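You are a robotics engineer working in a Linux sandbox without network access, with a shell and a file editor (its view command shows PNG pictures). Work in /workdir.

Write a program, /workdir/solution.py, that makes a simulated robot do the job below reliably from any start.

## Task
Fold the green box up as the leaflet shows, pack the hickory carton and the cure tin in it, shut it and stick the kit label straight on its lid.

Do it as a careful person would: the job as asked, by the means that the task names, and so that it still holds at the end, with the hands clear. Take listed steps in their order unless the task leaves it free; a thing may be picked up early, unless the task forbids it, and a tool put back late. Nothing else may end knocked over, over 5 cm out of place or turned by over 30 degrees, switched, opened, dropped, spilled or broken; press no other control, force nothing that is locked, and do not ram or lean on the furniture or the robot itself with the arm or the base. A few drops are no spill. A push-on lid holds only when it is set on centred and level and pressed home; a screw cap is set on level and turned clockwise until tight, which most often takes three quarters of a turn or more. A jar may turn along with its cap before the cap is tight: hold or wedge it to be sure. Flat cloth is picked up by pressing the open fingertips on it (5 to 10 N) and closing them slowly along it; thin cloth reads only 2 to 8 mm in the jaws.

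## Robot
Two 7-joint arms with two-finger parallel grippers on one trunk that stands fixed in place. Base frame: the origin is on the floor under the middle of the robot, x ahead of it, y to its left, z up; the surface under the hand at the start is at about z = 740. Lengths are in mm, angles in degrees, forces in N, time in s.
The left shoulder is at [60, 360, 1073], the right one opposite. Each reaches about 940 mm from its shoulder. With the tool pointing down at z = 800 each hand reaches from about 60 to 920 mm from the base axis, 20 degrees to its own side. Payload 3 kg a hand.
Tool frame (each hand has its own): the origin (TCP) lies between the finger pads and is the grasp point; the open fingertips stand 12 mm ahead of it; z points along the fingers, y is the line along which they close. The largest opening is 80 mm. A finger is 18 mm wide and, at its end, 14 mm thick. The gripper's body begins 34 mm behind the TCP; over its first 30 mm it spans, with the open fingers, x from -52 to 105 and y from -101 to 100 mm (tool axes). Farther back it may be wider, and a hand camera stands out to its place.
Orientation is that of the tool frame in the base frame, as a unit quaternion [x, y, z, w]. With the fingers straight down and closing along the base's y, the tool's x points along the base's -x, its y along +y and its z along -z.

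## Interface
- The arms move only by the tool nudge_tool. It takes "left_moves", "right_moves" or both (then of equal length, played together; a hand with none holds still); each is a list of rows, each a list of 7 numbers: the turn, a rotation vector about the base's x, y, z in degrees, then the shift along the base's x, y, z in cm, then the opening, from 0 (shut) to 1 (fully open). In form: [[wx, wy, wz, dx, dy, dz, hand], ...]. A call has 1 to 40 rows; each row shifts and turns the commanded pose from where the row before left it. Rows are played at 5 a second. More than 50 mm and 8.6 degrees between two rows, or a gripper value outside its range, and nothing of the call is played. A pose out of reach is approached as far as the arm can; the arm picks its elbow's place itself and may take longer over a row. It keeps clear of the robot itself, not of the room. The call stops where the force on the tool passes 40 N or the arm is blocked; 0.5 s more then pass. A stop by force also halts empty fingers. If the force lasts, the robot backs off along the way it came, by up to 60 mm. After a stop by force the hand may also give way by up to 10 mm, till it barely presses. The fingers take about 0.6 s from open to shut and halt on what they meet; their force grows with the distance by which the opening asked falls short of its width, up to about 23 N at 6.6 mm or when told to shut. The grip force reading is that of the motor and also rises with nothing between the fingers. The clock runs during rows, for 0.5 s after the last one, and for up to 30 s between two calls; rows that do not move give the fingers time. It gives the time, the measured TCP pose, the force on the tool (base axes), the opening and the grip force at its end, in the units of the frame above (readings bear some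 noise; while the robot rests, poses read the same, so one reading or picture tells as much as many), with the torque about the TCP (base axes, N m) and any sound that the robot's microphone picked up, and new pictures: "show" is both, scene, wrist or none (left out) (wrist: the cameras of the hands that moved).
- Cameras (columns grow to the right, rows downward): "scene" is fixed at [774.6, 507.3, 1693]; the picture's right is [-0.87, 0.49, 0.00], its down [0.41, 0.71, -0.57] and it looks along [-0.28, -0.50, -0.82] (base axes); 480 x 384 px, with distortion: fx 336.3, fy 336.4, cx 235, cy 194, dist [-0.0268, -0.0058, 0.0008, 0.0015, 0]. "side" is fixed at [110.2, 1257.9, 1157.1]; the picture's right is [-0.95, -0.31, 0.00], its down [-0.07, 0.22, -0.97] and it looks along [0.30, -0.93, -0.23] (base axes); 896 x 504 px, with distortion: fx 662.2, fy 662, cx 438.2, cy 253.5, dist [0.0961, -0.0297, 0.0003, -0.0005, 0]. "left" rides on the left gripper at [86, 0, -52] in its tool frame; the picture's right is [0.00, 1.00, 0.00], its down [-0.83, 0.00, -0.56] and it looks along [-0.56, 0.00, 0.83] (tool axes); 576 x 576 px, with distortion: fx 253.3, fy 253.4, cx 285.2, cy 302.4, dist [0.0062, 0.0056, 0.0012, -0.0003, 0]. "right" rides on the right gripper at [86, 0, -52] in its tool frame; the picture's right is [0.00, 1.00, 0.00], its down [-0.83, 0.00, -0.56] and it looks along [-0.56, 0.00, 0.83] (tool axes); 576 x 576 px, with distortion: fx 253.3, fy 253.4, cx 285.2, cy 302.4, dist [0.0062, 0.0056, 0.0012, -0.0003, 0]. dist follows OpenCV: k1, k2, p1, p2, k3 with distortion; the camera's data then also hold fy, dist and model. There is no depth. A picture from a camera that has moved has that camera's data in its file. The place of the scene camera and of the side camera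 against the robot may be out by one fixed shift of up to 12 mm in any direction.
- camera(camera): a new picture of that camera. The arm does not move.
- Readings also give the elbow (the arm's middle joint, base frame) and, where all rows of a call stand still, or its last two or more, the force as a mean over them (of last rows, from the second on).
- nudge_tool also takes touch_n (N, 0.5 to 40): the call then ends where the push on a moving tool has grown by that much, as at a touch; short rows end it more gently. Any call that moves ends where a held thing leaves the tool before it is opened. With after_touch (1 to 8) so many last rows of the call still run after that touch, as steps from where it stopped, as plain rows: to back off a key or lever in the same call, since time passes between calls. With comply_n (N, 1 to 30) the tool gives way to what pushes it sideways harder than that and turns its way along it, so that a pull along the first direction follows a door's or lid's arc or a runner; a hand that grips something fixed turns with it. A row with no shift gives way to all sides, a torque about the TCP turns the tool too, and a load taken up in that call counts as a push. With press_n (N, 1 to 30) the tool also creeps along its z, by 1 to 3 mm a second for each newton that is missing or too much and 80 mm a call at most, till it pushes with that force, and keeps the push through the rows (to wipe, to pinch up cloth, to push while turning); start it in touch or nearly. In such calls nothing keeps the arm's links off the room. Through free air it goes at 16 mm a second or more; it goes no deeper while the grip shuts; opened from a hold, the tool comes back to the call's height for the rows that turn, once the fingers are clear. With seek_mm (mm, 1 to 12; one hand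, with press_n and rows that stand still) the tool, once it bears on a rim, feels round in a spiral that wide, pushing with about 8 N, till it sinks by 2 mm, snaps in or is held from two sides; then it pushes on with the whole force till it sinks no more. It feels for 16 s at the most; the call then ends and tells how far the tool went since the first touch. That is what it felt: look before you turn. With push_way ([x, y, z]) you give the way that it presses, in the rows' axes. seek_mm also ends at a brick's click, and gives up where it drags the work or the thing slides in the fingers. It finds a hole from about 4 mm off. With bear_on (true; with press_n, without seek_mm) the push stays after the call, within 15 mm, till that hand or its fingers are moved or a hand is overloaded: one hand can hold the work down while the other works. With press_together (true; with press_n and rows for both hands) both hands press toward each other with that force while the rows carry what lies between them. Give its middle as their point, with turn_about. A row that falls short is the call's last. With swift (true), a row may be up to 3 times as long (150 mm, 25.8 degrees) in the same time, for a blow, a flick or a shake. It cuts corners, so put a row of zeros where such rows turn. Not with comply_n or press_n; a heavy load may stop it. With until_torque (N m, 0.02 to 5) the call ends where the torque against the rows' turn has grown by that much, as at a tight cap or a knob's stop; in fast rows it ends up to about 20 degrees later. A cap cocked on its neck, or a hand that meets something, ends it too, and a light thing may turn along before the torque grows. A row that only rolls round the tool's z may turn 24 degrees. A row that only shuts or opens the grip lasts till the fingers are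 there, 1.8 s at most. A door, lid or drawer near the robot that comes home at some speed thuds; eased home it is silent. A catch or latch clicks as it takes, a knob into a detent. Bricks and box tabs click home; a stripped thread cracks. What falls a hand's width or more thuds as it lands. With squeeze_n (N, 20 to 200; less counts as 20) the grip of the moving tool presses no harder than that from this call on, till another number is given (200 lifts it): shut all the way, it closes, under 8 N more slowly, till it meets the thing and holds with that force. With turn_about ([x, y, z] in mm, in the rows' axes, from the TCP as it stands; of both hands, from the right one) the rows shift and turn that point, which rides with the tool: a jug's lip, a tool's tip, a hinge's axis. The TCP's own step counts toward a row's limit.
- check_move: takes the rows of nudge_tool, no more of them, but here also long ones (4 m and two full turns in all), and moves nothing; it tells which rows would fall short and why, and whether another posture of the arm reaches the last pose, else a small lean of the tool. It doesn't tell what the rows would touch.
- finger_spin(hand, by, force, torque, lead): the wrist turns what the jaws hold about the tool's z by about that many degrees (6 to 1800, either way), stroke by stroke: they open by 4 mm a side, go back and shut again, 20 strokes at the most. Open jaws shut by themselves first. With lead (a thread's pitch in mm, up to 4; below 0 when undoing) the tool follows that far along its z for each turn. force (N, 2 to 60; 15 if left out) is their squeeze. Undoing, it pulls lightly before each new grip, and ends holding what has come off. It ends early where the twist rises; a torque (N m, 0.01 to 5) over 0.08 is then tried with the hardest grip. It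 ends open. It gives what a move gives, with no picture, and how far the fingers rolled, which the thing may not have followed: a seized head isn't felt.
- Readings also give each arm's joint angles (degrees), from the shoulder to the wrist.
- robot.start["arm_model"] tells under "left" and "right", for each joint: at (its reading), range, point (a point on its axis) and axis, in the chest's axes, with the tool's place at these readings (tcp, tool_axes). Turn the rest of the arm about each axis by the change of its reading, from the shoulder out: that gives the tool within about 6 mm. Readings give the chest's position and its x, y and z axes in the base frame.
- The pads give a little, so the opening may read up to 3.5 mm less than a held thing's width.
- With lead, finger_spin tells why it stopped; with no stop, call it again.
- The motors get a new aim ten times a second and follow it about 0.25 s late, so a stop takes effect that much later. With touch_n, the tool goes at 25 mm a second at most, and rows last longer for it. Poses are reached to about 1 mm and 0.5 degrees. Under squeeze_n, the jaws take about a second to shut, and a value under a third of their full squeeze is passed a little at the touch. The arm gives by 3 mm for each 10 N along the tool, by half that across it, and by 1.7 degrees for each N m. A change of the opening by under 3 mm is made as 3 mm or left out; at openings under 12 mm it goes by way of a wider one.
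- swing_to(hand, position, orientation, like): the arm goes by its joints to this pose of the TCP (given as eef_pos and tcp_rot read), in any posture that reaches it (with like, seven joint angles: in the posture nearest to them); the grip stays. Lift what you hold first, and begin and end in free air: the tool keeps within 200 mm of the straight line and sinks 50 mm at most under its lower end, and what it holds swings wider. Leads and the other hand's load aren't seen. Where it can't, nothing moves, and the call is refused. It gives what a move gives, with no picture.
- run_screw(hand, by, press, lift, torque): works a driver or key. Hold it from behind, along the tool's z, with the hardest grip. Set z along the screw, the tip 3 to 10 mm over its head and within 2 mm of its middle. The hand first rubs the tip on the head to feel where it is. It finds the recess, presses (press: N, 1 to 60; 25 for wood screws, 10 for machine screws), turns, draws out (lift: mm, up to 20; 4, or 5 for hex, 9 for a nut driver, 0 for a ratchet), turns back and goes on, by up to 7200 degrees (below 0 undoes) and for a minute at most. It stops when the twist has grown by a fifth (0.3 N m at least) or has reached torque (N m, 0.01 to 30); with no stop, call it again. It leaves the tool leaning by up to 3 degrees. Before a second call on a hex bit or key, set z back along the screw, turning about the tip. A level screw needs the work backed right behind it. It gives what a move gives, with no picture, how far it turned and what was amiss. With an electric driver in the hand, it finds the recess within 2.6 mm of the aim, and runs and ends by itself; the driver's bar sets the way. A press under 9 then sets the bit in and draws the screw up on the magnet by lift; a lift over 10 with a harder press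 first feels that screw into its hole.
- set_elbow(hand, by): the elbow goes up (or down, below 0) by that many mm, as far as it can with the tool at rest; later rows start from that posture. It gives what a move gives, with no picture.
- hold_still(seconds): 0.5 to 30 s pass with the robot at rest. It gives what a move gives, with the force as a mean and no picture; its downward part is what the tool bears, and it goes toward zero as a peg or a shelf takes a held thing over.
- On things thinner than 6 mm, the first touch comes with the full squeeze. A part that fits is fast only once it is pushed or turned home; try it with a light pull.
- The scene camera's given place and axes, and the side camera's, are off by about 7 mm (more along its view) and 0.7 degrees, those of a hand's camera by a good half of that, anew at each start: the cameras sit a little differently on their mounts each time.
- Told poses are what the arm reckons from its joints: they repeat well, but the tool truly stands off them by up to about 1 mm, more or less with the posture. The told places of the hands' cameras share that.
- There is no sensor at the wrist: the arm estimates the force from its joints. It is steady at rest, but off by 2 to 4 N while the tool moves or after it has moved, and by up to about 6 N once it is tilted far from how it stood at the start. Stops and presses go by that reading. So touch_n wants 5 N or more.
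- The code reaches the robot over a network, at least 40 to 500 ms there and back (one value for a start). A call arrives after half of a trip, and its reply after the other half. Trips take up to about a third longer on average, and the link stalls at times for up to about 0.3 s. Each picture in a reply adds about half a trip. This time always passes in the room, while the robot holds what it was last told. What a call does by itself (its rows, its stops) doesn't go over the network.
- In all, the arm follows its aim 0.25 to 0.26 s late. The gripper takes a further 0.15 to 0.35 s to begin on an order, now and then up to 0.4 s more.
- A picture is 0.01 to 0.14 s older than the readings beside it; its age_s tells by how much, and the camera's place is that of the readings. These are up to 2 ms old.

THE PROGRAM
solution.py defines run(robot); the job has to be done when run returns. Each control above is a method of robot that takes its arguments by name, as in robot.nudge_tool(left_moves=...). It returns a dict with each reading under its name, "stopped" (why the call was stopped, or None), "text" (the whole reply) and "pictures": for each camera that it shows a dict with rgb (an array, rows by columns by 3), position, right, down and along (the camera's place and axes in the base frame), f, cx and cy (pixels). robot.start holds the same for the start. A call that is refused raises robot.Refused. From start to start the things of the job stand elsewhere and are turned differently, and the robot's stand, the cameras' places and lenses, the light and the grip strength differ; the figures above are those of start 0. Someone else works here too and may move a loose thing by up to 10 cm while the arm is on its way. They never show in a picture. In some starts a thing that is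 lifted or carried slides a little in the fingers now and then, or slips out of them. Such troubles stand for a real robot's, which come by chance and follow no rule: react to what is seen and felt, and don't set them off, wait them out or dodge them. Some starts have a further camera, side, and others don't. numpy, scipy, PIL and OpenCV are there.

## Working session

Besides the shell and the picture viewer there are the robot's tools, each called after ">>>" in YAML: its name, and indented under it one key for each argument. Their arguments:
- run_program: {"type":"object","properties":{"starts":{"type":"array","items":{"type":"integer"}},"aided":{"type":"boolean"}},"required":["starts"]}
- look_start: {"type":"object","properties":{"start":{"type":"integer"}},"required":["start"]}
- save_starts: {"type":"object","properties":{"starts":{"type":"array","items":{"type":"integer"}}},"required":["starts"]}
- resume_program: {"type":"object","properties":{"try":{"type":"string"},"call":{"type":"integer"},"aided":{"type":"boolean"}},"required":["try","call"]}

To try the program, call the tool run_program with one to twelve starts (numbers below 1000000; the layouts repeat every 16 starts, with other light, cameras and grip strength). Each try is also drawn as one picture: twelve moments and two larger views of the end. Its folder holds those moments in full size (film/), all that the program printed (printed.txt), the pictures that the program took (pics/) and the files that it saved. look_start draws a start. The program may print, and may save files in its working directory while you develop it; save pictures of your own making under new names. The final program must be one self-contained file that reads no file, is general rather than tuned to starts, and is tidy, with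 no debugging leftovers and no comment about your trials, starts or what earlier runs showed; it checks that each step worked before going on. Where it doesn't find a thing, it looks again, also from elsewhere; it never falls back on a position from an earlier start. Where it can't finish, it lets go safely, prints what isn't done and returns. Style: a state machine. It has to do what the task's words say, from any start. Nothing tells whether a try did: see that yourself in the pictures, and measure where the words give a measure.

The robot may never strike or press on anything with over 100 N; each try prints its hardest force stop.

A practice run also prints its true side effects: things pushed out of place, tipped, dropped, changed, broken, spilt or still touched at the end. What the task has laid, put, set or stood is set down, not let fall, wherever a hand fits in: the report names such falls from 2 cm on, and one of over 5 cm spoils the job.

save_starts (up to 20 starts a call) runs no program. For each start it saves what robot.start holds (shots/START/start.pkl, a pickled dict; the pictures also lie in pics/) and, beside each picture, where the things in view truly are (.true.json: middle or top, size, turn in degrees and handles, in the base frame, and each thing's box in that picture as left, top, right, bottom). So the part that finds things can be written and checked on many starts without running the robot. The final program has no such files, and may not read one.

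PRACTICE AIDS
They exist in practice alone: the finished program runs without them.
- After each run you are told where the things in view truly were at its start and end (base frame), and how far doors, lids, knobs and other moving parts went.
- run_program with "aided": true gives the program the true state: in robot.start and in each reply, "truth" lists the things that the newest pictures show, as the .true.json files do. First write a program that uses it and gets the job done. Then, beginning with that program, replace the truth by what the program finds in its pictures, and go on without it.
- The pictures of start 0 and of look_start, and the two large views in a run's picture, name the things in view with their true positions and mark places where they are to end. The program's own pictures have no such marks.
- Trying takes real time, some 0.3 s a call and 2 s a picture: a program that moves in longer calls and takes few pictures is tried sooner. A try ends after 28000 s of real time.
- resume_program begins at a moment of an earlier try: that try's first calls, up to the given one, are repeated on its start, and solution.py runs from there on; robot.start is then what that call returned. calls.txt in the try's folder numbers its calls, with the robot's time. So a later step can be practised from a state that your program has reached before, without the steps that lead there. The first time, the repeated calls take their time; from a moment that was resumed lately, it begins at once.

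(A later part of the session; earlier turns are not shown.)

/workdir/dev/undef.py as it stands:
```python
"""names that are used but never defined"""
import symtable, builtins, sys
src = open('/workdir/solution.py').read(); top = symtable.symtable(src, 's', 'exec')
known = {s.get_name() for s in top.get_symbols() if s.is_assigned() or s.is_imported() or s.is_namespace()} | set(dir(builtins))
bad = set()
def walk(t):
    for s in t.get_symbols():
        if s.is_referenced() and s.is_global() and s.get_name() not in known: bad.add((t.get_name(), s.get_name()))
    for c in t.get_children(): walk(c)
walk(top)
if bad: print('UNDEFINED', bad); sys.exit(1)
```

```bash
cd /workdir; ls; wc -l src/*.py dev/*.py; cat mk.sh; cat src/a_core.py
```

```text
__pycache__
dev
last.sh
lg.sh
mk.sh
pics
runs
shots
solution.py
src
start0
tmp
   200 src/a_core.py
   205 src/b_model.py
   404 src/c_vision.py
   111 src/d_plan.py
   365 src/e_folds.py
   424 src/f_job.py
    95 dev/dbg.py
    29 dev/dry.py
    18 dev/e1.py
    25 dev/e10.py
    15 dev/e11.py
    18 dev/e12.py
    16 dev/e13.py
    15 dev/e14.py
    16 dev/e15.py
     8 dev/e16.py
    13 dev/e17.py
    15 dev/e18.py
    17 dev/e2.py
    24 dev/e3.py
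    22 dev/e4.py
     6 dev/e5.py
    17 dev/e6.py
    16 dev/e7.py
    19 dev/e8.py
    15 dev/e9.py
    94 dev/kin.py
   118 dev/lib.py
    19 dev/mont.py
    24 dev/off.py
    20 dev/rect.py
    98 dev/s1.py
    88 dev/s2.py
    95 dev/s3.py
    11 dev/s4.py
    27 dev/stub.py
    14 dev/truth.py
    11 dev/undef.py
    14 dev/x.py
    15 dev/x_check.py
    13 dev/x_lay.py
     6 dev/x_shut.py
     9 dev/x_survey.py
  2804 total
#!/bin/bash
# mk.sh [CHEAT=1] [STOP_AT=name] [FIRST=name] [MAX_TROUBLE=n] [BLOB=path] [X=extra.py]
cd /workdir; CHEAT=0; STOP_AT=; FIRST=; MAX_TROUBLE=99; BLOB=/dev/null; X=/dev/null
for a in "$@"; do eval "$a"; done
{ cat src/*.py; echo; echo "CHEAT=$CHEAT; STOP_AT='$STOP_AT'; FIRST='$FIRST'; MAX_TROUBLE=$MAX_TROUBLE; BLOB='$(cat $BLOB)'"; cat $X dev/dbg.py; } > solution.py
python3 -m py_compile solution.py && python3 dev/undef.py && echo built
"""Fold a roll-end mailer box, pack it, shut it and label it with two arms.

Lengths are in mm and angles in degrees. Heights count from the table top. The box frame has its
origin in the middle of the floor, u to the right, v toward the lid and z up.
"""
from collections import Counter, namedtuple

import cv2
import numpy as np
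from scipy import ndimage
from scipy.spatial.transform import Rotation

TABLE_Z = 740.0
LEFT, RIGHT = -1, 1
SIDES = (LEFT, RIGHT)
HAND = {LEFT: "left", RIGHT: "right"}
X, Y, Z = np.eye(3)


class Trouble(Exception):
    """A step did not go as planned; it may be tried again."""


# ---------------------------------------------------------------- geometry

def vec(*values):
    return np.array(values, float)


def sin(angle):
    return np.sin(np.radians(angle))


def cos(angle):
    return np.cos(np.radians(angle))


def wrap(angle, period=360):
    return (angle + period / 2) % period - period / 2


def unit(v):
    return v / np.maximum(np.linalg.norm(v, axis=-1, keepdims=True), 1e-9)


def rot(axis, angle):
    return Rotation.from_rotvec(axis * angle, degrees=True)


def placed(pose, points):
    """Points of the frame pose = (x, y, yaw) in table coordinates."""
    return rot(Z, pose[2]).apply(points) + vec(pose[0], pose[1], 0)


def local(pose, points):
    """Table points in the frame pose = (x, y, yaw)."""
    return rot(Z, -pose[2]).apply(points - vec(pose[0], pose[1], 0))


def upright(heading):
    """Fingers straight down, the hand camera standing out toward heading (0 is +x or +u)."""
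    return rot(Z, heading) * rot(X, 180)


TABLE = vec(0, 0, 0)
OUTWARD = upright(0)       # right hand: camera away from the box, jaws along v
FORWARD = upright(-90)     # camera before the box, jaws along u

# A waypoint: the middle of the fingertips, the tool's turn and the jaw gap. None keeps the last.
Way = namedtuple("Way", "tip turn gap", defaults=(None, None, None))
STILL = Way()


def way(tip, turn, gap=None, spot=(0, 0, 0)):
    """The waypoint that puts spot (tool axes, from the middle of the fingertips) at tip."""
    return Way(vec(*tip) - turn.apply(spot), turn, gap)


def jaws(gap):
    return Way(gap=gap)


def moved(w, *shift):
    return w._replace(tip=w.tip + vec(*shift))


def drawn_back(w, distance):
    return w._replace(tip=w.tip - w.turn.apply(Z) * distance)


def swung(w, pivot, axis, angle):
    turn = rot(axis, angle)
    return Way(pivot + turn.apply(w.tip - pivot), turn * w.turn, w.gap)


def mirrored(side, w):
    """Waypoints are written for the right side of the box; this gives them for either side."""
    if side == RIGHT or w.tip is None:
        return w
    turn = np.diag([-1, 1, 1]) @ w.turn.as_matrix() @ np.diag([1, -1, 1])
    return Way(w.tip * vec(-1, 1, 1), Rotation.from_matrix(turn), w.gap)


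# ---------------------------------------------------------------- arms

class Arms:
    """Both arms, moved through waypoints that are given in self.frame."""

    TIP = 12.0  # the fingertips stand this far ahead of the tool's origin

    def __init__(self, robot):
        self.robot = robot
        self.reading = robot.start
        self.frame = TABLE
        self.asked_gap = {side: min(80.0, self.gap(side)) for side in SIDES}
        self.aim = dict.fromkeys(SIDES)

    def gap(self, side):
        return self.reading[HAND[side] + "_finger_gap"]

    def force(self, side):
        return rot(Z, -self.frame[2]).apply(self.reading[HAND[side] + "_force"])

    def on_table(self, side):
        turn = Rotation.from_quat(self.reading[HAND[side] + "_tcp_rot"])
        tip = vec(*self.reading[HAND[side] + "_eef_pos"]) + turn.apply(Z) * self.TIP - Z * TABLE_Z
        return Way(tip, turn, self.gap(side))

    def at(self, side):
        """Where the hand is, as a waypoint."""
        tip, turn, _ = self.on_table(side)
        return Way(local(self.frame, tip), rot(Z, -self.frame[2]) * turn)

    def _rows(self, paths, step, angle, loaded):
        """Rows for each hand, and the waypoint in table coordinates at which each ends."""
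        now = {}
        for side in paths:
            start = self.aim[side] if loaded and self.aim[side] else self.on_table(side)
            now[side] = start._replace(gap=self.asked_gap[side])
        rows = {side: [] for side in paths}
        for index in range(max(map(len, paths.values()))):
            legs, count = {}, 1
            for side, path in paths.items():
                w, old = path[min(index, len(path) - 1)], now[side]
                new = now[side] = Way(
                    old.tip if w.tip is None else placed(self.frame, w.tip),
                    old.turn if w.turn is None else rot(Z, self.frame[2]) * w.turn,
                    old.gap if w.gap is None else float(np.clip(w.gap, 0, 80)))
                shift = new.tip - old.tip - (new.turn.apply(Z) - old.turn.apply(Z)) * self.TIP
                twist = (new.turn * old.turn.inv()).as_rotvec(degrees=True)
                legs[side] = np.r_[twist, shift / 10]
                count = max(count, int(np.ceil(max(np.linalg.norm(shift) / step,
                                                   np.linalg.norm(twist) / angle))))
            for side, leg in legs.items():
                rows[side] += [[*map(float, leg / count), now[side].gap / 80]] * count
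        return rows, now

    def both(self, paths, step=30, angle=7, loaded=False, **options):
        """Play {side: waypoints} together. Gives True where the move ended at an asked touch.

        A loaded hand goes on from its last aim, not from where the load has pushed it.
        """
        rows, ends = self._rows(paths, step, angle, loaded)
        total = len(next(iter(rows.values())))
        self.aim.update(dict.fromkeys(paths))
        for first in range(0, total, 40):
            part = {HAND[side] + "_moves": r[first:first + 40] for side, r in rows.items()}
            extra = {k: v for k, v in options.items() if k != "show" or first + 40 >= total}
            try:
                self.reading = self.robot.nudge_tool(**part, **extra)
            except self.robot.Refused as refusal:
                raise Trouble(f"move refused: {refusal}") from refusal
            for side in paths:
                self.asked_gap[side] = 80 * part[HAND[side] + "_moves"][-1][6]
            stopped = self.reading["stopped"]
            if stopped and "as much as was asked" in stopped:
                return True
            if stopped or "out of reach" in self.reading["text"]:
                raise Trouble(stopped or "out of reach")
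        if "press_n" not in options:
            self.aim.update(ends)
        return False

    def one(self, side, path, **options):
        return self.both({side: path}, **options)

    def sided(self, side, path, **options):
        """Play a path that is written for the right hand with either hand, mirrored."""
        return self.one(side, [mirrored(side, w) for w in path], **options)

    def press(self, side, force, rows=4, **options):
        self.one(side, [STILL] * rows, press_n=force, push_way=[0, 0, -1], **options)

    def can_reach(self, side, path):
        rows, _ = self._rows({side: path}, 1000, 90, False)
        try:
            reply = self.robot.check_move(**{HAND[side] + "_moves": rows[side]})
        except self.robot.Refused:
            return False
        return "every row is in reach" in reply["text"]
```

```bash
cd /workdir; cat src/b_model.py; cat src/d_plan.py
```

```text
# ---------------------------------------------------------------- the box

CARD = 3.0
HALF_U, HALF_V = 108.2, 66.6   # the floor's creases
WALL_U = 105.0                 # the ears' creases, and the middle of a rolled side wall
WALL_HEIGHT = 65.0
LID_U, LID_LENGTH = 97.0, 129.4

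# name: parent, a point on the crease, the way from the crease into the panel, outline when flat
MIDDLE_PANELS = {
    "floor": (None, (0, 0), (0, 1), [(108.2, -66.6), (108.2, 66.6)]),
    "front": ("floor", (0, -66.6), (0, -1), [(105, -131.6), (105, -66.6)]),
    "back": ("floor", (0, 66.6), (0, 1), [(105, 66.6), (105, 131.6)]),
    "lid": ("back", (0, 131.6), (0, 1), [(97, 131.6), (97, 261)]),
    "tuck": ("lid", (0, 261), (0, 1), [(92, 261), (92, 303), (85, 314.5), (73, 319.8)]),
}
SIDE_PANELS = {
    "outer": ("floor", (108.2, 0), (1, 0), [(108.2, -67.5), (173.3, -67.5), (173.3, 67.5), (108.2, 67.5)]),
    "rim": ("outer", (173.3, 0), (1, 0), [(173.3, -63), (180.1, -63), (180.1, 63), (173.3, 63)]),
    "inner": ("rim", (180.1, 0), (1, 0), [(180.1, -63), (243, -60.4), (243, 60.4), (180.1, 63)]),
    "front ear": ("front", (105, 0), (1, 0), [(105, -129.3), (142, -126.6), (167, -113.5), (167, -70), (105, -70)]),
    "back ear": ("back", (105, 0), (1, 0), [(105, 70), (167, 70), (167, 113.5), (142, 126.6), (105, 129.3)]),
    "wing": ("lid", (97, 0), (1, 0), [(97, 133.5), (113, 139), (130, 153), (153, 189), (153, 235), (97, 254.7)]),
}


class Panel:
    """A convex piece of the blank, with points along its outline."""

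    def __init__(self, parent, crease, outward, outline):
        self.parent = parent
        self.pivot = vec(*crease, CARD / 2)
        self.axis = np.cross(vec(*outward, 0), Z)
        self.corners = np.array([(u, v, CARD / 2) for u, v in outline])
        self.rim, self.rim_out, self.normals = outline_points(self.corners)
        self.rim_along = np.cross(Z, self.rim_out)
        self.offsets = np.sum(self.normals * self.corners, axis=1)


def outline_points(corners, spacing=7):
    """Points along a level anticlockwise outline, their outward normals, and the sides' normals."""
    sides = np.roll(corners, -1, axis=0) - corners
    normals = unit(np.cross(sides, Z))
    points, outs = [], []
    for corner, side, normal in zip(corners, sides, normals):
        count = max(1, int(np.linalg.norm(side) / spacing))
        points += [corner + side * (k + 0.5) / count for k in range(count)]
        outs += [normal] * count
    return np.array(points), np.array(outs), normals


def build_panels():
    def flipped(outline):
        return [(-u, v) for u, v in reversed(outline)]

    panels = {name: Panel(parent, crease, outward, half + flipped(half))
              for name, (parent, crease, outward, half) in MIDDLE_PANELS.items()}
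    for side in SIDES:
        for name, (parent, (u, v), _, outline) in SIDE_PANELS.items():
            panels[name, side] = Panel(parent if parent in MIDDLE_PANELS else (parent, side), (side * u, v),
                                       (side, 0), outline if side == RIGHT else flipped(outline))
    return panels


PANELS = build_panels()
SLOT = {name: 3 + k for k, name in enumerate(list(PANELS)[1:])}
RIM_OWNER = np.concatenate([np.full(len(panel.rim), SLOT.get(name, 0)) for name, panel in PANELS.items()])
LARGE_CREASES = ["front", "back", "lid", "tuck", ("outer", LEFT), ("outer", RIGHT)]


def fold_matrix(axis, angle):
    cross = np.array([[0, -axis[2], axis[1]], [axis[2], 0, -axis[0]], [-axis[1], axis[0], 0]])
    return np.eye(3) + sin(angle) * cross + (1 - cos(angle)) * cross @ cross


class Box:
    """The box as a vector: x, y, yaw and the fold angle of each crease."""

    def __init__(self, state):
        self.state = np.array(state, float)

    @classmethod
    def flat(cls, pose):
        return cls(np.r_[pose, np.zeros(len(SLOT))])

    @property
    def pose(self):
        return self.state[:3]

    def __getitem__(self, crease):
        return self.state[SLOT[crease]]

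    def __setitem__(self, crease, angle):
        self.state[SLOT[crease]] = angle

    def frames(self):
        """For each panel, the turn and shift that take it from the flat blank to its place."""
        frames = {}
        for name, panel in PANELS.items():
            if panel.parent is None:
                frames[name] = fold_matrix(Z, self.state[2]), vec(*self.state[:2], 0)
            else:
                turn, shift = frames[panel.parent]
                fold = fold_matrix(panel.axis, self[name])
                frames[name] = turn @ fold, shift + turn @ (panel.pivot - fold @ panel.pivot)
        return frames

    @property
    def lid_slope(self):
        """The lid's angle over the table: 0 when flat behind the box, 180 when shut."""
        return self["back"] + self["lid"]

    def hulls(self):
        return [PANELS[name].corners @ turn.T + shift for name, (turn, shift) in self.frames().items()]

    def rims(self, eye):
        """Outline points of the faces that are turned to the eye, their normals and tangents."""
        points, outs, tangents = [], [], []
        for name, (turn, shift) in self.frames().items():
            panel = PANELS[name]
            facing = np.clip((eye - shift) @ turn[:, 2] / 20, -1, 1)
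            points.append(panel.rim @ turn.T + shift + turn[:, 2] * facing * CARD / 2)
            outs.append(panel.rim_out @ turn.T)
            tangents.append(panel.rim_along @ turn.T)
        return np.vstack(points), np.vstack(outs), np.vstack(tangents)

    def contrast(self, view, points, outs, tangents):
        """The image to search, the points with no card behind them, and those with card far behind."""
        distance = np.linalg.norm(points - view.eye, axis=1)
        across = unit(np.cross(points - view.eye, tangents))
        across *= (np.sign(np.sum(across * outs, axis=1)) * np.maximum(distance / 100, 4))[:, None]
        shows = self.depth(view.eye, unit(points - outs - view.eye)) > distance - 5
        beyond = self.depth(view.eye, unit(points + across - view.eye))
        return view.greenness, shows & np.isinf(beyond), shows & (beyond > distance + 10)

    def depth(self, eye, rays):
        """How far each ray goes before it meets the card."""
        nearest = np.full(len(rays), np.inf)
        for name, (turn, shift) in self.frames().items():
            panel = PANELS[name]
            origin, along = (eye - shift) @ turn, rays @ turn
            slope = np.where(np.abs(along[:, 2]) < 1e-6, 1e-6, along[:, 2])
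            for face in (0, CARD):
                reach = (face - origin[2]) / slope
                spots = origin + along * reach[:, None]
                inside = (spots @ panel.normals.T < panel.offsets + 1.3).all(axis=1)
                nearest = np.where(inside & (reach > 0), np.minimum(nearest, reach), nearest)
        return nearest


# ---------------------------------------------------------------- the other things

def block(xs, ys, zs):
    return np.array([(x, y, z) for x in xs for y in ys for z in zs], float)


def slab(length, width, bottom, top):
    return block((-length / 2, length / 2), (-width / 2, width / 2), (bottom, top))


def is_pink(view):
    red, green, blue = np.moveaxis(view.rgb, 2, 0)
    return (red - green > 4 + 0.07 * red) & (blue - green > -0.25 * (red - green)) & (green > 0.4 * red)


def is_orange(view):
    red, green, blue = np.moveaxis(view.rgb, 2, 0)
    return (red - blue > 6 + 0.3 * red) & (np.abs((red + blue) / 2 - green) < 0.25 * (red - blue))


Item = namedtuple("Item", "name size colour")
CARTON = Item("hickory carton", (110, 52, 21), is_orange)
TIN = Item("cure tin", (90, 54, 21), is_pink)
ITEMS = (CARTON, TIN)

# How an item lies: its pose, and its length, width and height that way up.
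Lie = namedtuple("Lie", "pose size")

LABEL_WIDTH, LABEL_LENGTH = 76.0, 114.0
FEEDER_HEIGHT = 75.0
FEEDER = block((-60, 60), (-33, 85), (0, FEEDER_HEIGHT))  # in the label's frame; the label juts out toward -y


class Label:
    """The label lying level: x, y, yaw and height. Its long side runs along its own y."""

    RIM, OUTS, _ = outline_points(block((-1, 1), (-1, 1), [0])[[0, 2, 3, 1]] * vec(LABEL_WIDTH, LABEL_LENGTH, 0) / 2, 4)

    def __init__(self, pose, height):
        self.state = np.r_[pose, height]

    @property
    def pose(self):
        return self.state[:3]

    def rims(self, _eye):
        outs = rot(Z, self.state[2]).apply(self.OUTS)
        return placed(self.pose, self.RIM) + Z * self.state[3], outs, np.cross(Z, outs)

    def contrast(self, view, points, outs, _tangents):
        beside = view.sample(view.light, view.project(points + 7 * outs)[None])[0]
        dark = beside < 0.6 * view.table_light
        return view.light, dark, np.zeros_like(dark)


# ---------------------------------------------------------------- where things go

SHOULDER = {side: vec(60, -360 * side) for side in SIDES}
WORK_YAW = -90.0                       # the front wall faces the robot
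WORK_Y = {LEFT: 120.0, RIGHT: 205.0}   # where the box stands while a hand works beside that side
SHUT_Y = 50.0
MIDDLE = vec(0, 60, 0)                 # of the flat blank


def in_reach(side, points):
    """Whether the hand gets to these points with its fingers down."""
    distance = np.linalg.norm(points[..., :2] - SHOULDER[side], axis=-1)
    return (distance > 310) & (distance < 785)


def hand_footprint(heading):
    """Points round the hand's body and camera, seen from above, from the middle of the fingertips."""
    points = [(x, y, 0) for x in (-31, 31) for y in (-100, -50, 0, 50, 100)] + [(-52, 0, 0), (70, 0, 0), (106, 0, 0)]
    return upright(heading).apply(points)


def finger_extent(turn, normal):
    """How far the shut fingers stand out from their middle along a level direction."""
    return 9 * np.abs(normal @ turn.apply(X)) + 14 * np.abs(normal @ turn.apply(Y))


def slide_path(start, goal, turn_x):
    """Poses of the flat blank: over to where it can turn freely, round, and on to its goal."""
    turn = wrap(goal[2] - start[2])
    first, last = placed(start, MIDDLE), placed(goal, MIDDLE)
    pivot = vec(min(last[0], turn_x), last[1], 0) if abs(turn) > 45 else last
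    keys = np.array([first + Z * start[2], pivot + Z * start[2], pivot + Z * (start[2] + turn),
                     last + Z * (start[2] + turn)])
    path = [keys[0]]
    for old, new in zip(keys, keys[1:]):
        count = int(np.ceil(np.linalg.norm((new - old) / (20, 20, 5))))
        path += list(np.linspace(old, new, count + 1)[1:])
    return [pose - rot(Z, pose[2]).apply(MIDDLE) for pose in path]


def notch(kind, side):
    """An inner corner of the blank's outline: a point and an outward normal for each of its edges."""
    edges = {"front": (((167, -80, 0), X), ((180, -66, 0), -Y)),
             "back": (((167, 80, 0), X), ((180, 66, 0), Y)),
             "tuck": (((95, 280, 0), X), ((97, 254.7, 0), vec(0.332, 0.943, 0)))}[kind]
    return [(vec(*point) * (side, 1, 1), normal * (side, 1, 1)) for point, normal in edges]


def in_notch(edges, pose, turn, play):
    """Where the shut fingers stand in a notch of the blank, play away from both edges."""
    normals = rot(Z, pose[2]).apply([normal for _, normal in edges])
    levels = np.sum(normals * placed(pose, np.array([point for point, _ in edges])), axis=1)
    return np.r_[np.linalg.solve(normals[:, :2], levels + finger_extent(turn, normals) + play), 0]


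def best_cage(path, room):
    """Two opposite notches and the hands' turns that take the blank farthest along the path.

    Gives {side: (notch, turn)} and the poses that this cage passes.
    """
    def grip(side, edges):
        options = []
        for heading in (180, 150, 210, 120, 240, 180 + 90 * side):
            tips = np.array([in_notch(edges, pose, upright(heading), 6) for pose in path])
            clearance = room.clearance(tips[:, None] + hand_footprint(heading)).min(axis=1)
            length = int(np.cumprod(in_reach(side, tips) & (clearance > 5)).sum())
            options.append((length, heading, tips))
        return max(options, key=lambda option: option[0])

    best = (0, 0), None
    for kind in ("back", "tuck"):
        for flip in SIDES:
            pair = notch("front", flip), notch(kind, -flip)
            for notches in (dict(zip(SIDES, pair)), dict(zip(SIDES, pair[::-1]))):
                grips = {side: grip(side, notches[side]) for side in SIDES}
                across = unit(grips[LEFT][2] - grips[RIGHT][2])[:, 1]
                length = min(int(np.cumprod(across > cos(56)).sum()), *(grips[side][0] for side in SIDES))
                merit = length, across[:length].min(initial=1)
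                if merit > best[0] and length > 1:
                    best = merit, {side: (notches[side], upright(grips[side][1])) for side in SIDES}
    return best[1], path[:best[0][0]]


def work_area(path, work_x):
    """The cells that the blank, the box and the hands beside them will pass over."""
    hulls = [hull for pose in path for hull in Box.flat(pose).hulls()]
    hulls.append(block((work_x - 75, work_x + 135), (0, WORK_Y[LEFT] + 345), [0]))
    hulls.append(block((work_x - 140, work_x + 300), (0, WORK_Y[RIGHT] + 150), [0]))
    return ndimage.distance_transform_edt(~Plan.cover(hulls)) * Plan.CELL < 30


def footprint(lie, margin=0):
    return placed(lie.pose, slab(lie.size[0] + 2 * margin, lie.size[1] + 2 * margin, 0, 0))


def parking_place(lie, banned, room, edge):
    """The nearest pose at which an item is out of the way and the left hand has room; or None."""
    grid = np.stack(np.meshgrid(Plan.xs, Plan.ys, [0.0], indexing="ij"), axis=-1)[:, :, 0]
    usable = in_reach(LEFT, grid + 20 * X) & (grid[..., 0] > edge + 75) & (grid[..., 0] < edge + 480) & (grid[..., 1] > 0)
    best = np.inf, None
    for heading in (90, 135, 180, 225):
        covered = correlate(banned.astype(np.float32), Plan.stencil([slab(*lie.size[:2], 0, 0)], heading, 80))
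        spots = grid[usable & (covered < 0.5)]
        clearance = room.clearance(spots[:, None] + hand_footprint(heading)).min(axis=1)
        costs = np.linalg.norm(spots[:, :2] - lie.pose[:2], axis=1) + 10 * np.maximum(60 - clearance, 0)
        costs[clearance < 10] = np.inf
        if len(costs) and costs.min() < best[0]:
            best = costs.min(), vec(*spots[np.argmin(costs), :2], heading)
    return best[1]
```

```bash
cd /workdir; cat src/c_vision.py
```

```text
# ---------------------------------------------------------------- pictures

def hand_hulls(gap):
    """Convex parts of a hand, in tool axes from the middle of the fingertips."""
    hulls = [block((-31, 31), (-101, 101), (-112, -45)), block((-52, -31), (-17, 17), (-112, -54)),
             block((-50, 50), (-50, 50), (-290, -112)), block((80, 106), (-14, 14), (-80, -50)),
             block((31, 86), (-7, 7), (-100, -75))]
    for side in (-1, 1):
        inner = side * gap / 2
        hulls.append(block((-9, 9), (inner, inner + side * 14), (-20, 0)))
        hulls.append(np.vstack([block((-9, 9), (inner, inner + side * 15), [-18]),
                                block((-11, 11), (inner, inner + side * 28), [-46])]))
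    return hulls


class View:
    """One picture of a hand camera. mount is that camera's turn and shift from its told place."""

    def __init__(self, arms, side, mount):
        shot = arms.reading["pictures"][HAND[side]]
        self.side, self.mount = side, mount
        self.told_eye = vec(*shot["position"]) - Z * TABLE_Z
        self.told_axes = np.array([shot["right"], shot["down"], shot["along"]]).T
        self.focal = vec(shot["f"], shot.get("fy", shot["f"]))
        self.centre = vec(shot["cx"], shot["cy"])
        self.distortion = shot.get("dist", [0] * 5)
        rgb = cv2.GaussianBlur(np.asarray(shot["rgb"], np.float32), (0, 0), 0.7)
        self.size = rgb.shape[:2]
        self.hidden = self._robot_mask(arms)
        self.rgb, self.table_light = self._balanced(rgb)
        red, green, blue = np.moveaxis(self.rgb, 2, 0)
        self.light = self.rgb.mean(axis=2)
        self.greenness = green - (red + blue) / 2
        self.green = (green - np.maximum(red, blue) > 3 + 0.12 * green) & ~self.hidden

    def _robot_mask(self, arms):
        hulls = []
        for side in SIDES:
            tip, turn, gap = arms.on_table(side)
            parts = [turn.apply(hull) + tip for hull in hand_hulls(gap)]
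            if side == self.side:
                hulls += parts[-4:]
            else:
                wrist, elbow = tip - turn.apply(Z) * 230, vec(*arms.reading[HAND[side] + "_elbow"]) - Z * TABLE_Z
                cube = block(*[(-65, 65)] * 3)
                hulls += parts + [cube + spot for spot in np.linspace(wrist, elbow, 6)]
        mask = cv2.dilate(self.paint(hulls), np.ones((15, 15), np.uint8)) > 0
        mask[int(self.centre[1] + 0.8 * self.focal[1]):] = True
        return mask

    def _balanced(self, rgb):
        """The picture with its colour cast taken out, so that the table is grey, and how light that is."""
        pixels = rgb[::4, ::4][~self.hidden[::4, ::4]]
        top = pixels.max(axis=1)
        grey = pixels[(np.ptp(pixels, axis=1) < 0.2 * top) & (top > 60) & (top < 245)]
        if len(grey) < 200:
            return rgb, 200.0
        cast = np.median(grey / grey.mean(axis=1, keepdims=True), axis=0).astype(np.float32)
        return rgb / cast, float(np.percentile(grey.mean(axis=1), 60))

    @property
    def eye(self):
        return self.told_eye + self.told_axes @ self.mount[3:]

    def project(self, points, limit=1.9):
        """Pixels of table points; those too far off the axis give NaN."""
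        axes = self.told_axes @ Rotation.from_rotvec(self.mount[:3], degrees=True).as_matrix()
        seen = (points - self.eye) @ axes
        x, y = np.moveaxis(seen[..., :2] / np.maximum(seen[..., 2:], 1e-3), -1, 0)
        square = np.minimum(x * x + y * y, 4.0)
        k1, k2, p1, p2, k3 = self.distortion
        gain = 1 + square * (k1 + square * (k2 + square * k3))
        gain = np.where((seen[..., 2] > 5) & (np.hypot(x, y) < limit), gain, np.nan)
        bent = np.stack([x * gain + 2 * p1 * x * y + p2 * (square + 2 * x * x),
                         y * gain + 2 * p2 * x * y + p1 * (square + 2 * y * y)], axis=-1)
        return bent * self.focal + self.centre

    def outline(self, points, outs, tangents):
        """Pixels of outline points, and the outline's outward normals in the picture."""
        pixels = self.project(points)
        normals = unit(self.project(points + tangents) - pixels)[:, ::-1] * vec(1, -1)
        return pixels, normals * np.sign(np.sum(normals * (self.project(points + outs) - pixels), axis=1))[:, None]

    def paint(self, hulls, shrink=1):
        """A mask of convex bodies, at 1/shrink of the picture's size."""
        mask = np.zeros((self.size[0] // shrink, self.size[1] // shrink), np.uint8)
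        pixels = (self.project(np.vstack(hulls), limit=8) + 0.5) / shrink - 0.5
        for part in np.split(pixels, np.cumsum([len(hull) for hull in hulls])[:-1]):
            part = part[np.isfinite(part[:, 0])]
            if len(part) > 2:
                cv2.fillConvexPoly(mask, cv2.convexHull((part * 16).astype(np.int32)), 1, shift=4)
        return mask

    def sample(self, image, pixels):
        """Values of an image at pixels; NaN outside the picture and behind the robot."""
        spots = np.nan_to_num(pixels, nan=-9).astype(np.float32)
        known = np.where(self.hidden, np.nan, image).astype(np.float32)
        return cv2.remap(known, spots, None, cv2.INTER_LINEAR, borderValue=np.nan)


class Plan:
    """A grid over the table, on which pictures are laid out as seen from above."""

    CELL = 4.0
    xs, ys = np.arange(100, 1100, CELL), np.arange(-800, 900, CELL)

    @classmethod
    def layers(cls, views, feature, height):
        grid = np.stack(np.meshgrid(cls.xs, cls.ys, [height], indexing="ij"), axis=-1)[:, :, 0]
        return np.array([view.sample(feature(view), view.project(grid)) for view in views])

    @classmethod
    def votes(cls, views, feature, height):
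        """From -1 where no view shows the feature to 1 where all do; 0 where none sees the spot."""
        layers = 2 * cls.layers(views, feature, height) - 1
        return (np.nansum(layers, axis=0) / np.maximum(np.isfinite(layers).sum(axis=0), 1)).astype(np.float32)

    @classmethod
    def stencil(cls, hulls, yaw, radius):
        size = int(radius / cls.CELL)
        mask = np.zeros((2 * size + 1, 2 * size + 1), np.uint8)
        for hull in hulls:
            cells = rot(Z, yaw).apply(hull)[:, 1::-1] / cls.CELL + size
            cv2.fillConvexPoly(mask, cv2.convexHull((cells * 16).astype(np.int32)), 1, shift=4)
        return mask.astype(np.float32)

    @classmethod
    def cover(cls, hulls):
        """The cells under convex bodies."""
        mask = np.zeros((len(cls.xs), len(cls.ys)), np.uint8)
        for hull in hulls:
            cells = (hull[:, 1::-1] - (cls.ys[0], cls.xs[0])) / cls.CELL
            cv2.fillConvexPoly(mask, cv2.convexHull((cells * 16).astype(np.int32)), 1, shift=4)
        return mask > 0

    @classmethod
    def best_pose(cls, score, yaws):
        """The pose with the highest value among the maps score(yaw), and that value."""
        best = (-np.inf, None)
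        for yaw in yaws:
            values = score(yaw)
            i, j = np.unravel_index(np.argmax(values), values.shape)
            if values[i, j] > best[0]:
                best = (values[i, j], vec(cls.xs[i], cls.ys[j], yaw))
        return best[::-1]


def correlate(image, stencil):
    return cv2.filter2D(image, -1, stencil, borderType=cv2.BORDER_CONSTANT)


# ---------------------------------------------------------------- fitting shapes to pictures

def edge_offsets(view, image, pixels, normals, reach, falling):
    """How far out along each normal the best edge lies, and how steep it is.

    Where falling is set, only a fall of the image's value toward the outside counts.
    """
    steps = np.arange(-reach - 1, reach + 1.1, 0.5)
    line = pixels[:, None] + normals[:, None] * steps[:, None]
    beside = normals[:, None, ::-1] * vec(1.5, -1.5)
    profile = np.mean([view.sample(image, line + k * beside) for k in (-1, 0, 1)], axis=0)
    fall = (profile[:, :-2] - profile[:, 2:])
    fall = np.where(falling[:, None], fall, np.abs(fall))
    seen = np.isfinite(fall).all(axis=1)
    fall = np.nan_to_num(fall)
    peak = 1 + np.argmax((fall * (1 - 0.5 * (steps[1:-1] / reach) ** 2))[:, 1:-1], axis=1)
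    before, top, after = (fall[np.arange(len(fall)), peak + k] for k in (-1, 0, 1))
    fine = np.clip((after - before) / np.maximum(2 * (2 * top - before - after), 1e-3), -1, 1)
    return steps[peak + 1] + 0.5 * fine, np.where(seen, top, np.nan)


def find_edges(shape, view, reach):
    """Match the shape's outline to a view: chosen points, their normals, targets and weights."""
    points, outs, tangents = shape.rims(view.eye)
    pixels, normals = view.outline(points, outs, tangents)
    image, clear, faint = shape.contrast(view, points, outs, tangents)
    chosen = np.flatnonzero((clear | faint) & np.isfinite(normals[:, 0]))
    if len(chosen) == 0:
        return chosen, np.zeros((0, 2)), np.zeros((0, 2)), np.zeros(0)
    pixels, normals, clear = pixels[chosen], normals[chosen], clear[chosen]
    offsets, steepness = edge_offsets(view, image, pixels, normals, reach, clear)
    weights = np.clip(steepness / 3 - 0.5, 0, 1) * np.where(clear, 1, 0.4)
    seen = np.isfinite(weights)
    return chosen[seen], normals[seen], (pixels + normals * offsets[:, None])[seen], weights[seen]


def fit_edges(shape, views, spread, reaches=(8, 5, 3, 3), mounts=()):
    """Move the shape's outline onto the edges in the views; spread is how unsure its state is.

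    The camera mounts that are given are fitted along. Returns the share of edge points that agree.
    """
    free = np.flatnonzero(spread)
    knobs = [(shape.state, k) for k in free] + [(mount, k) for mount in mounts for k in range(6)]
    doubt = np.r_[spread[free], np.tile([0.5, 0.5, 0.5, 4, 4, 4], len(mounts))]
    prior = np.r_[shape.state[free], np.zeros(6 * len(mounts))]

    def misses(matches):
        return np.concatenate([np.sum(normals * (view.project(shape.rims(view.eye)[0][chosen]) - targets), axis=1)
                               for view, (chosen, normals, targets, _) in zip(views, matches)])

    for reach in reaches:
        matches = [find_edges(shape, view, reach) for view in views]
        weights = np.concatenate([match[3] for match in matches])
        miss = np.nan_to_num(misses(matches))
        if len(miss) < 12:
            return 0.0
        slopes = []
        for values, k in knobs:
            values[k] += 0.1
            slopes.append(np.nan_to_num(misses(matches) - miss) / 0.1)
            values[k] -= 0.1
        slopes, change = np.array(slopes).T, np.zeros(len(knobs))
        drift = prior - [values[k] for values, k in knobs]
        for scale in np.geomspace(reach / 2, max(0.7, reach / 6), 6):
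            trust = weights / (1 + ((miss + slopes @ change) / scale) ** 2) ** 2
            change = np.linalg.solve(slopes.T @ (slopes * trust[:, None]) + np.diag(4 / doubt ** 2),
                                     4 * drift / doubt ** 2 - slopes.T @ (trust * miss))
        for (values, k), delta in zip(knobs, change):
            values[k] += delta
    return float(np.mean((np.abs(miss + slopes @ change) < 1.5) & (weights > 0.1)))


def mismatch_with(views, feature, shrink=3):
    """A function that tells how badly convex bodies cover a feature: 0 is best, 1 is worst."""
    def small(mask):
        return cv2.resize(mask.astype(np.float32), None, fx=1 / shrink, fy=1 / shrink, interpolation=cv2.INTER_AREA)

    wanted = [(small(feature(view) & ~view.hidden), small(~view.hidden)) for view in views]

    def mismatch(hulls):
        shared = either = 1e-6
        for view, (mask, known) in zip(views, wanted):
            painted = view.paint(hulls, shrink) * known
            shared += np.minimum(painted, mask).sum()
            either += np.maximum(painted, mask).sum()
        return 1 - shared / either

    return mismatch


def descend(cost, state, steps, rounds=4):
    """Lower cost() by changing state in place, one entry at a time, in steps that shrink."""
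    best = cost()
    for scale in 0.5 ** np.arange(rounds):
        for _ in range(4):
            before = best
            for k in np.flatnonzero(steps):
                for step in (steps[k] * scale, -steps[k] * scale):
                    while True:
                        state[k] += step
                        value = cost()
                        if value > best - 1e-5:
                            state[k] -= step
                            break
                        best = value
            if best == before:
                break
    return best


def find_blank(views):
    """The flat blank, searched for all over the table; None if it is not there."""
    votes = Plan.votes(views, lambda view: view.green, CARD)
    hulls = Box.flat(TABLE).hulls()
    pose, score = Plan.best_pose(lambda yaw: correlate(votes, Plan.stencil(hulls, yaw, 340)), range(-180, 180, 4))
    return Box.flat(pose) if score > 0.5 * Plan.stencil(hulls, 0, 340).sum() else None


def edge_support(box, views, crease):
    """How much steeper the pictures are along a panel's outline than beside it."""
    total = 0.0
    for view in views:
        points, outs, tangents = box.rims(view.eye)
        own = RIM_OWNER == SLOT[crease]
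        points, outs, tangents = points[own], outs[own], tangents[own]
        image, clear, faint = box.contrast(view, points, outs, tangents)
        pixels, normals = view.outline(points, outs, tangents)
        shows = (clear | faint) & np.isfinite(normals[:, 0])
        if shows.any():
            steepness = edge_offsets(view, image, pixels[shows], normals[shows], 1, clear[shows])[1]
            total += np.nansum(np.clip(steepness / 5, 0, 1) - 0.5)
    return total


def follow_box(box, views, worked=()):
    """Bring the box up to date from the views; the creases in worked may stand at any angle.

    Returns the share of its outline that the pictures confirm.
    """
    mismatch = mismatch_with(views, lambda view: view.green)
    spread = np.r_[10, 10, 5, np.full(len(SLOT), 5.0)]

    def cost():
        return mismatch(box.hulls())

    def scan(crease, step):
        costs = {}
        for angle in np.arange(0, 111, step):
            box[crease] = angle
            costs[angle] = cost() - 5e-4 * edge_support(box, views, crease) * (step < 5)
        box[crease] = min(costs, key=costs.get)

    def settle():
        descend(cost, box.state, (16, 16, 6), 3)
        for crease in worked:
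            scan(crease, 6)
        descend(cost, box.state, np.r_[4, 4, 2, [4.0 * (crease in LARGE_CREASES) for crease in SLOT]], 2)
        fit_edges(box, views, spread, (6, 4))
        for crease in worked:
            if crease not in LARGE_CREASES:
                scan(crease, 3)
        return fit_edges(box, views, spread, (4, 3, 3))

    expected = box.state.copy()
    agreement = settle()
    if agreement < 0.6:
        near = box.state.copy()
        box.state[:] = expected
        costs = {}
        for offset in block(range(-120, 121, 40), range(-120, 121, 40), range(-45, 46, 15)):
            box.state[:3] = expected[:3] + offset
            costs[tuple(box.pose)] = cost()
        box.state[:3] = min(costs, key=costs.get)
        wider = settle()
        if wider > agreement:
            return wider
        box.state[:] = near
    return agreement


def is_bare_table(view):
    slope = np.hypot(*np.gradient(np.log(cv2.GaussianBlur(view.light, (0, 0), 1.2) + 10)))
    smooth = cv2.dilate(slope, np.ones((3, 3), np.uint8)) < 0.035
    return smooth & (np.ptp(view.rgb, axis=2) < 6 + 0.1 * view.light) & (view.light > 0.42 * view.table_light)


def find_table_edge(views):
    """The x of the table's near edge."""
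    votes = Plan.votes(views, lambda view: is_bare_table(view) | view.green, 0)
    profile = votes[:, np.abs(Plan.ys - 100) < 450].mean(axis=1)
    rise = np.convolve(profile, np.r_[np.ones(12), -np.ones(12)], "same")
    return float(Plan.xs[12 + np.argmax(rise[12:len(rise) // 2])]) - Plan.CELL


def find_label(views, edge):
    """The label on its dark feeder; None if it is not there."""
    def stencil(yaw):
        label = Plan.stencil([slab(LABEL_WIDTH - 8, LABEL_LENGTH - 8, 0, 0)], yaw, 120)
        rest = Plan.stencil([FEEDER], yaw, 120) * (1 - Plan.stencil([slab(LABEL_WIDTH, LABEL_LENGTH, 0, 0)], yaw, 120))
        return (rest / rest.sum() - label / label.sum()) / 2

    votes = Plan.votes(views, lambda view: (view.light < 0.6 * view.table_light) & ~view.green, FEEDER_HEIGHT)
    votes[Plan.xs < edge] = -1
    pose, score = Plan.best_pose(lambda yaw: correlate(votes, stencil(yaw)), range(-180, 180, 5))
    if score < 0.6:
        return None
    label = Label(pose, FEEDER_HEIGHT)
    return label if fit_edges(label, views, vec(8, 8, 5, 2), (6, 4, 3, 3)) > 0.6 else None


def find_item(item, views, edge, base=0.0):
    """How the item lies on the table, flat or on its side; None if it is not seen."""
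    def stencil(size, yaw):
        top = Plan.stencil([slab(size[0], size[1], 0, 0)], yaw, 110)
        ring = Plan.stencil([slab(size[0] + 44, size[1] + 44, 0, 0)], yaw, 110) - top
        return (top / top.sum() - ring / ring.sum()) / 2

    length, width, height = item.size
    found = []
    for size in ((length, width, height), (length, height, width)):
        votes = Plan.votes(views, item.colour, base + size[2])
        votes[Plan.xs < edge] = -1
        pose, score = Plan.best_pose(lambda yaw: correlate(votes, stencil(size, yaw)), range(-90, 90, 10))
        if score < 0.45:
            continue
        near = [placed(pose, slab(size[0] + 50, size[1] + 50, base, base + 60))]
        mismatch = mismatch_with(views, lambda view: solid(item.colour(view)) & (view.paint(near) > 0), 1)
        shape = slab(size[0], size[1], base, base + size[2])
        found.append((descend(lambda: mismatch([placed(pose, shape)]), pose, (3, 3, 4), 3), Lie(pose, size)))
    worst, lie = min(found, key=lambda entry: entry[0], default=(1, None))
    return lie if worst < 0.4 else None


def solid(mask):
    """The mask with the print on a thing filled in."""
    return ndimage.binary_fill_holes(cv2.morphologyEx(mask.astype(np.uint8), cv2.MORPH_CLOSE, np.ones((5, 5), np.uint8)))


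class Room:
    """How far each spot is from the nearest thing that stands up from the table, or from what was not seen."""

    def __init__(self, views, edge, low_things, tall_things):
        bare = (np.nan_to_num(Plan.layers(views, is_bare_table, 0)) > 0.9).any(axis=0)
        bare |= ndimage.binary_dilation(Plan.cover(low_things), iterations=5)
        bare[Plan.xs < edge + 20] = True
        taken = ndimage.binary_opening(~bare, np.ones((2, 2))) | Plan.cover(tall_things)
        self.distance = (ndimage.distance_transform_edt(~taken) - ndimage.distance_transform_edt(taken)) * Plan.CELL

    def clearance(self, points):
        cells = (points[..., :2] - (Plan.xs[0], Plan.ys[0])) / Plan.CELL
        return ndimage.map_coordinates(self.distance, np.moveaxis(cells, -1, 0), order=1, mode="nearest")
```

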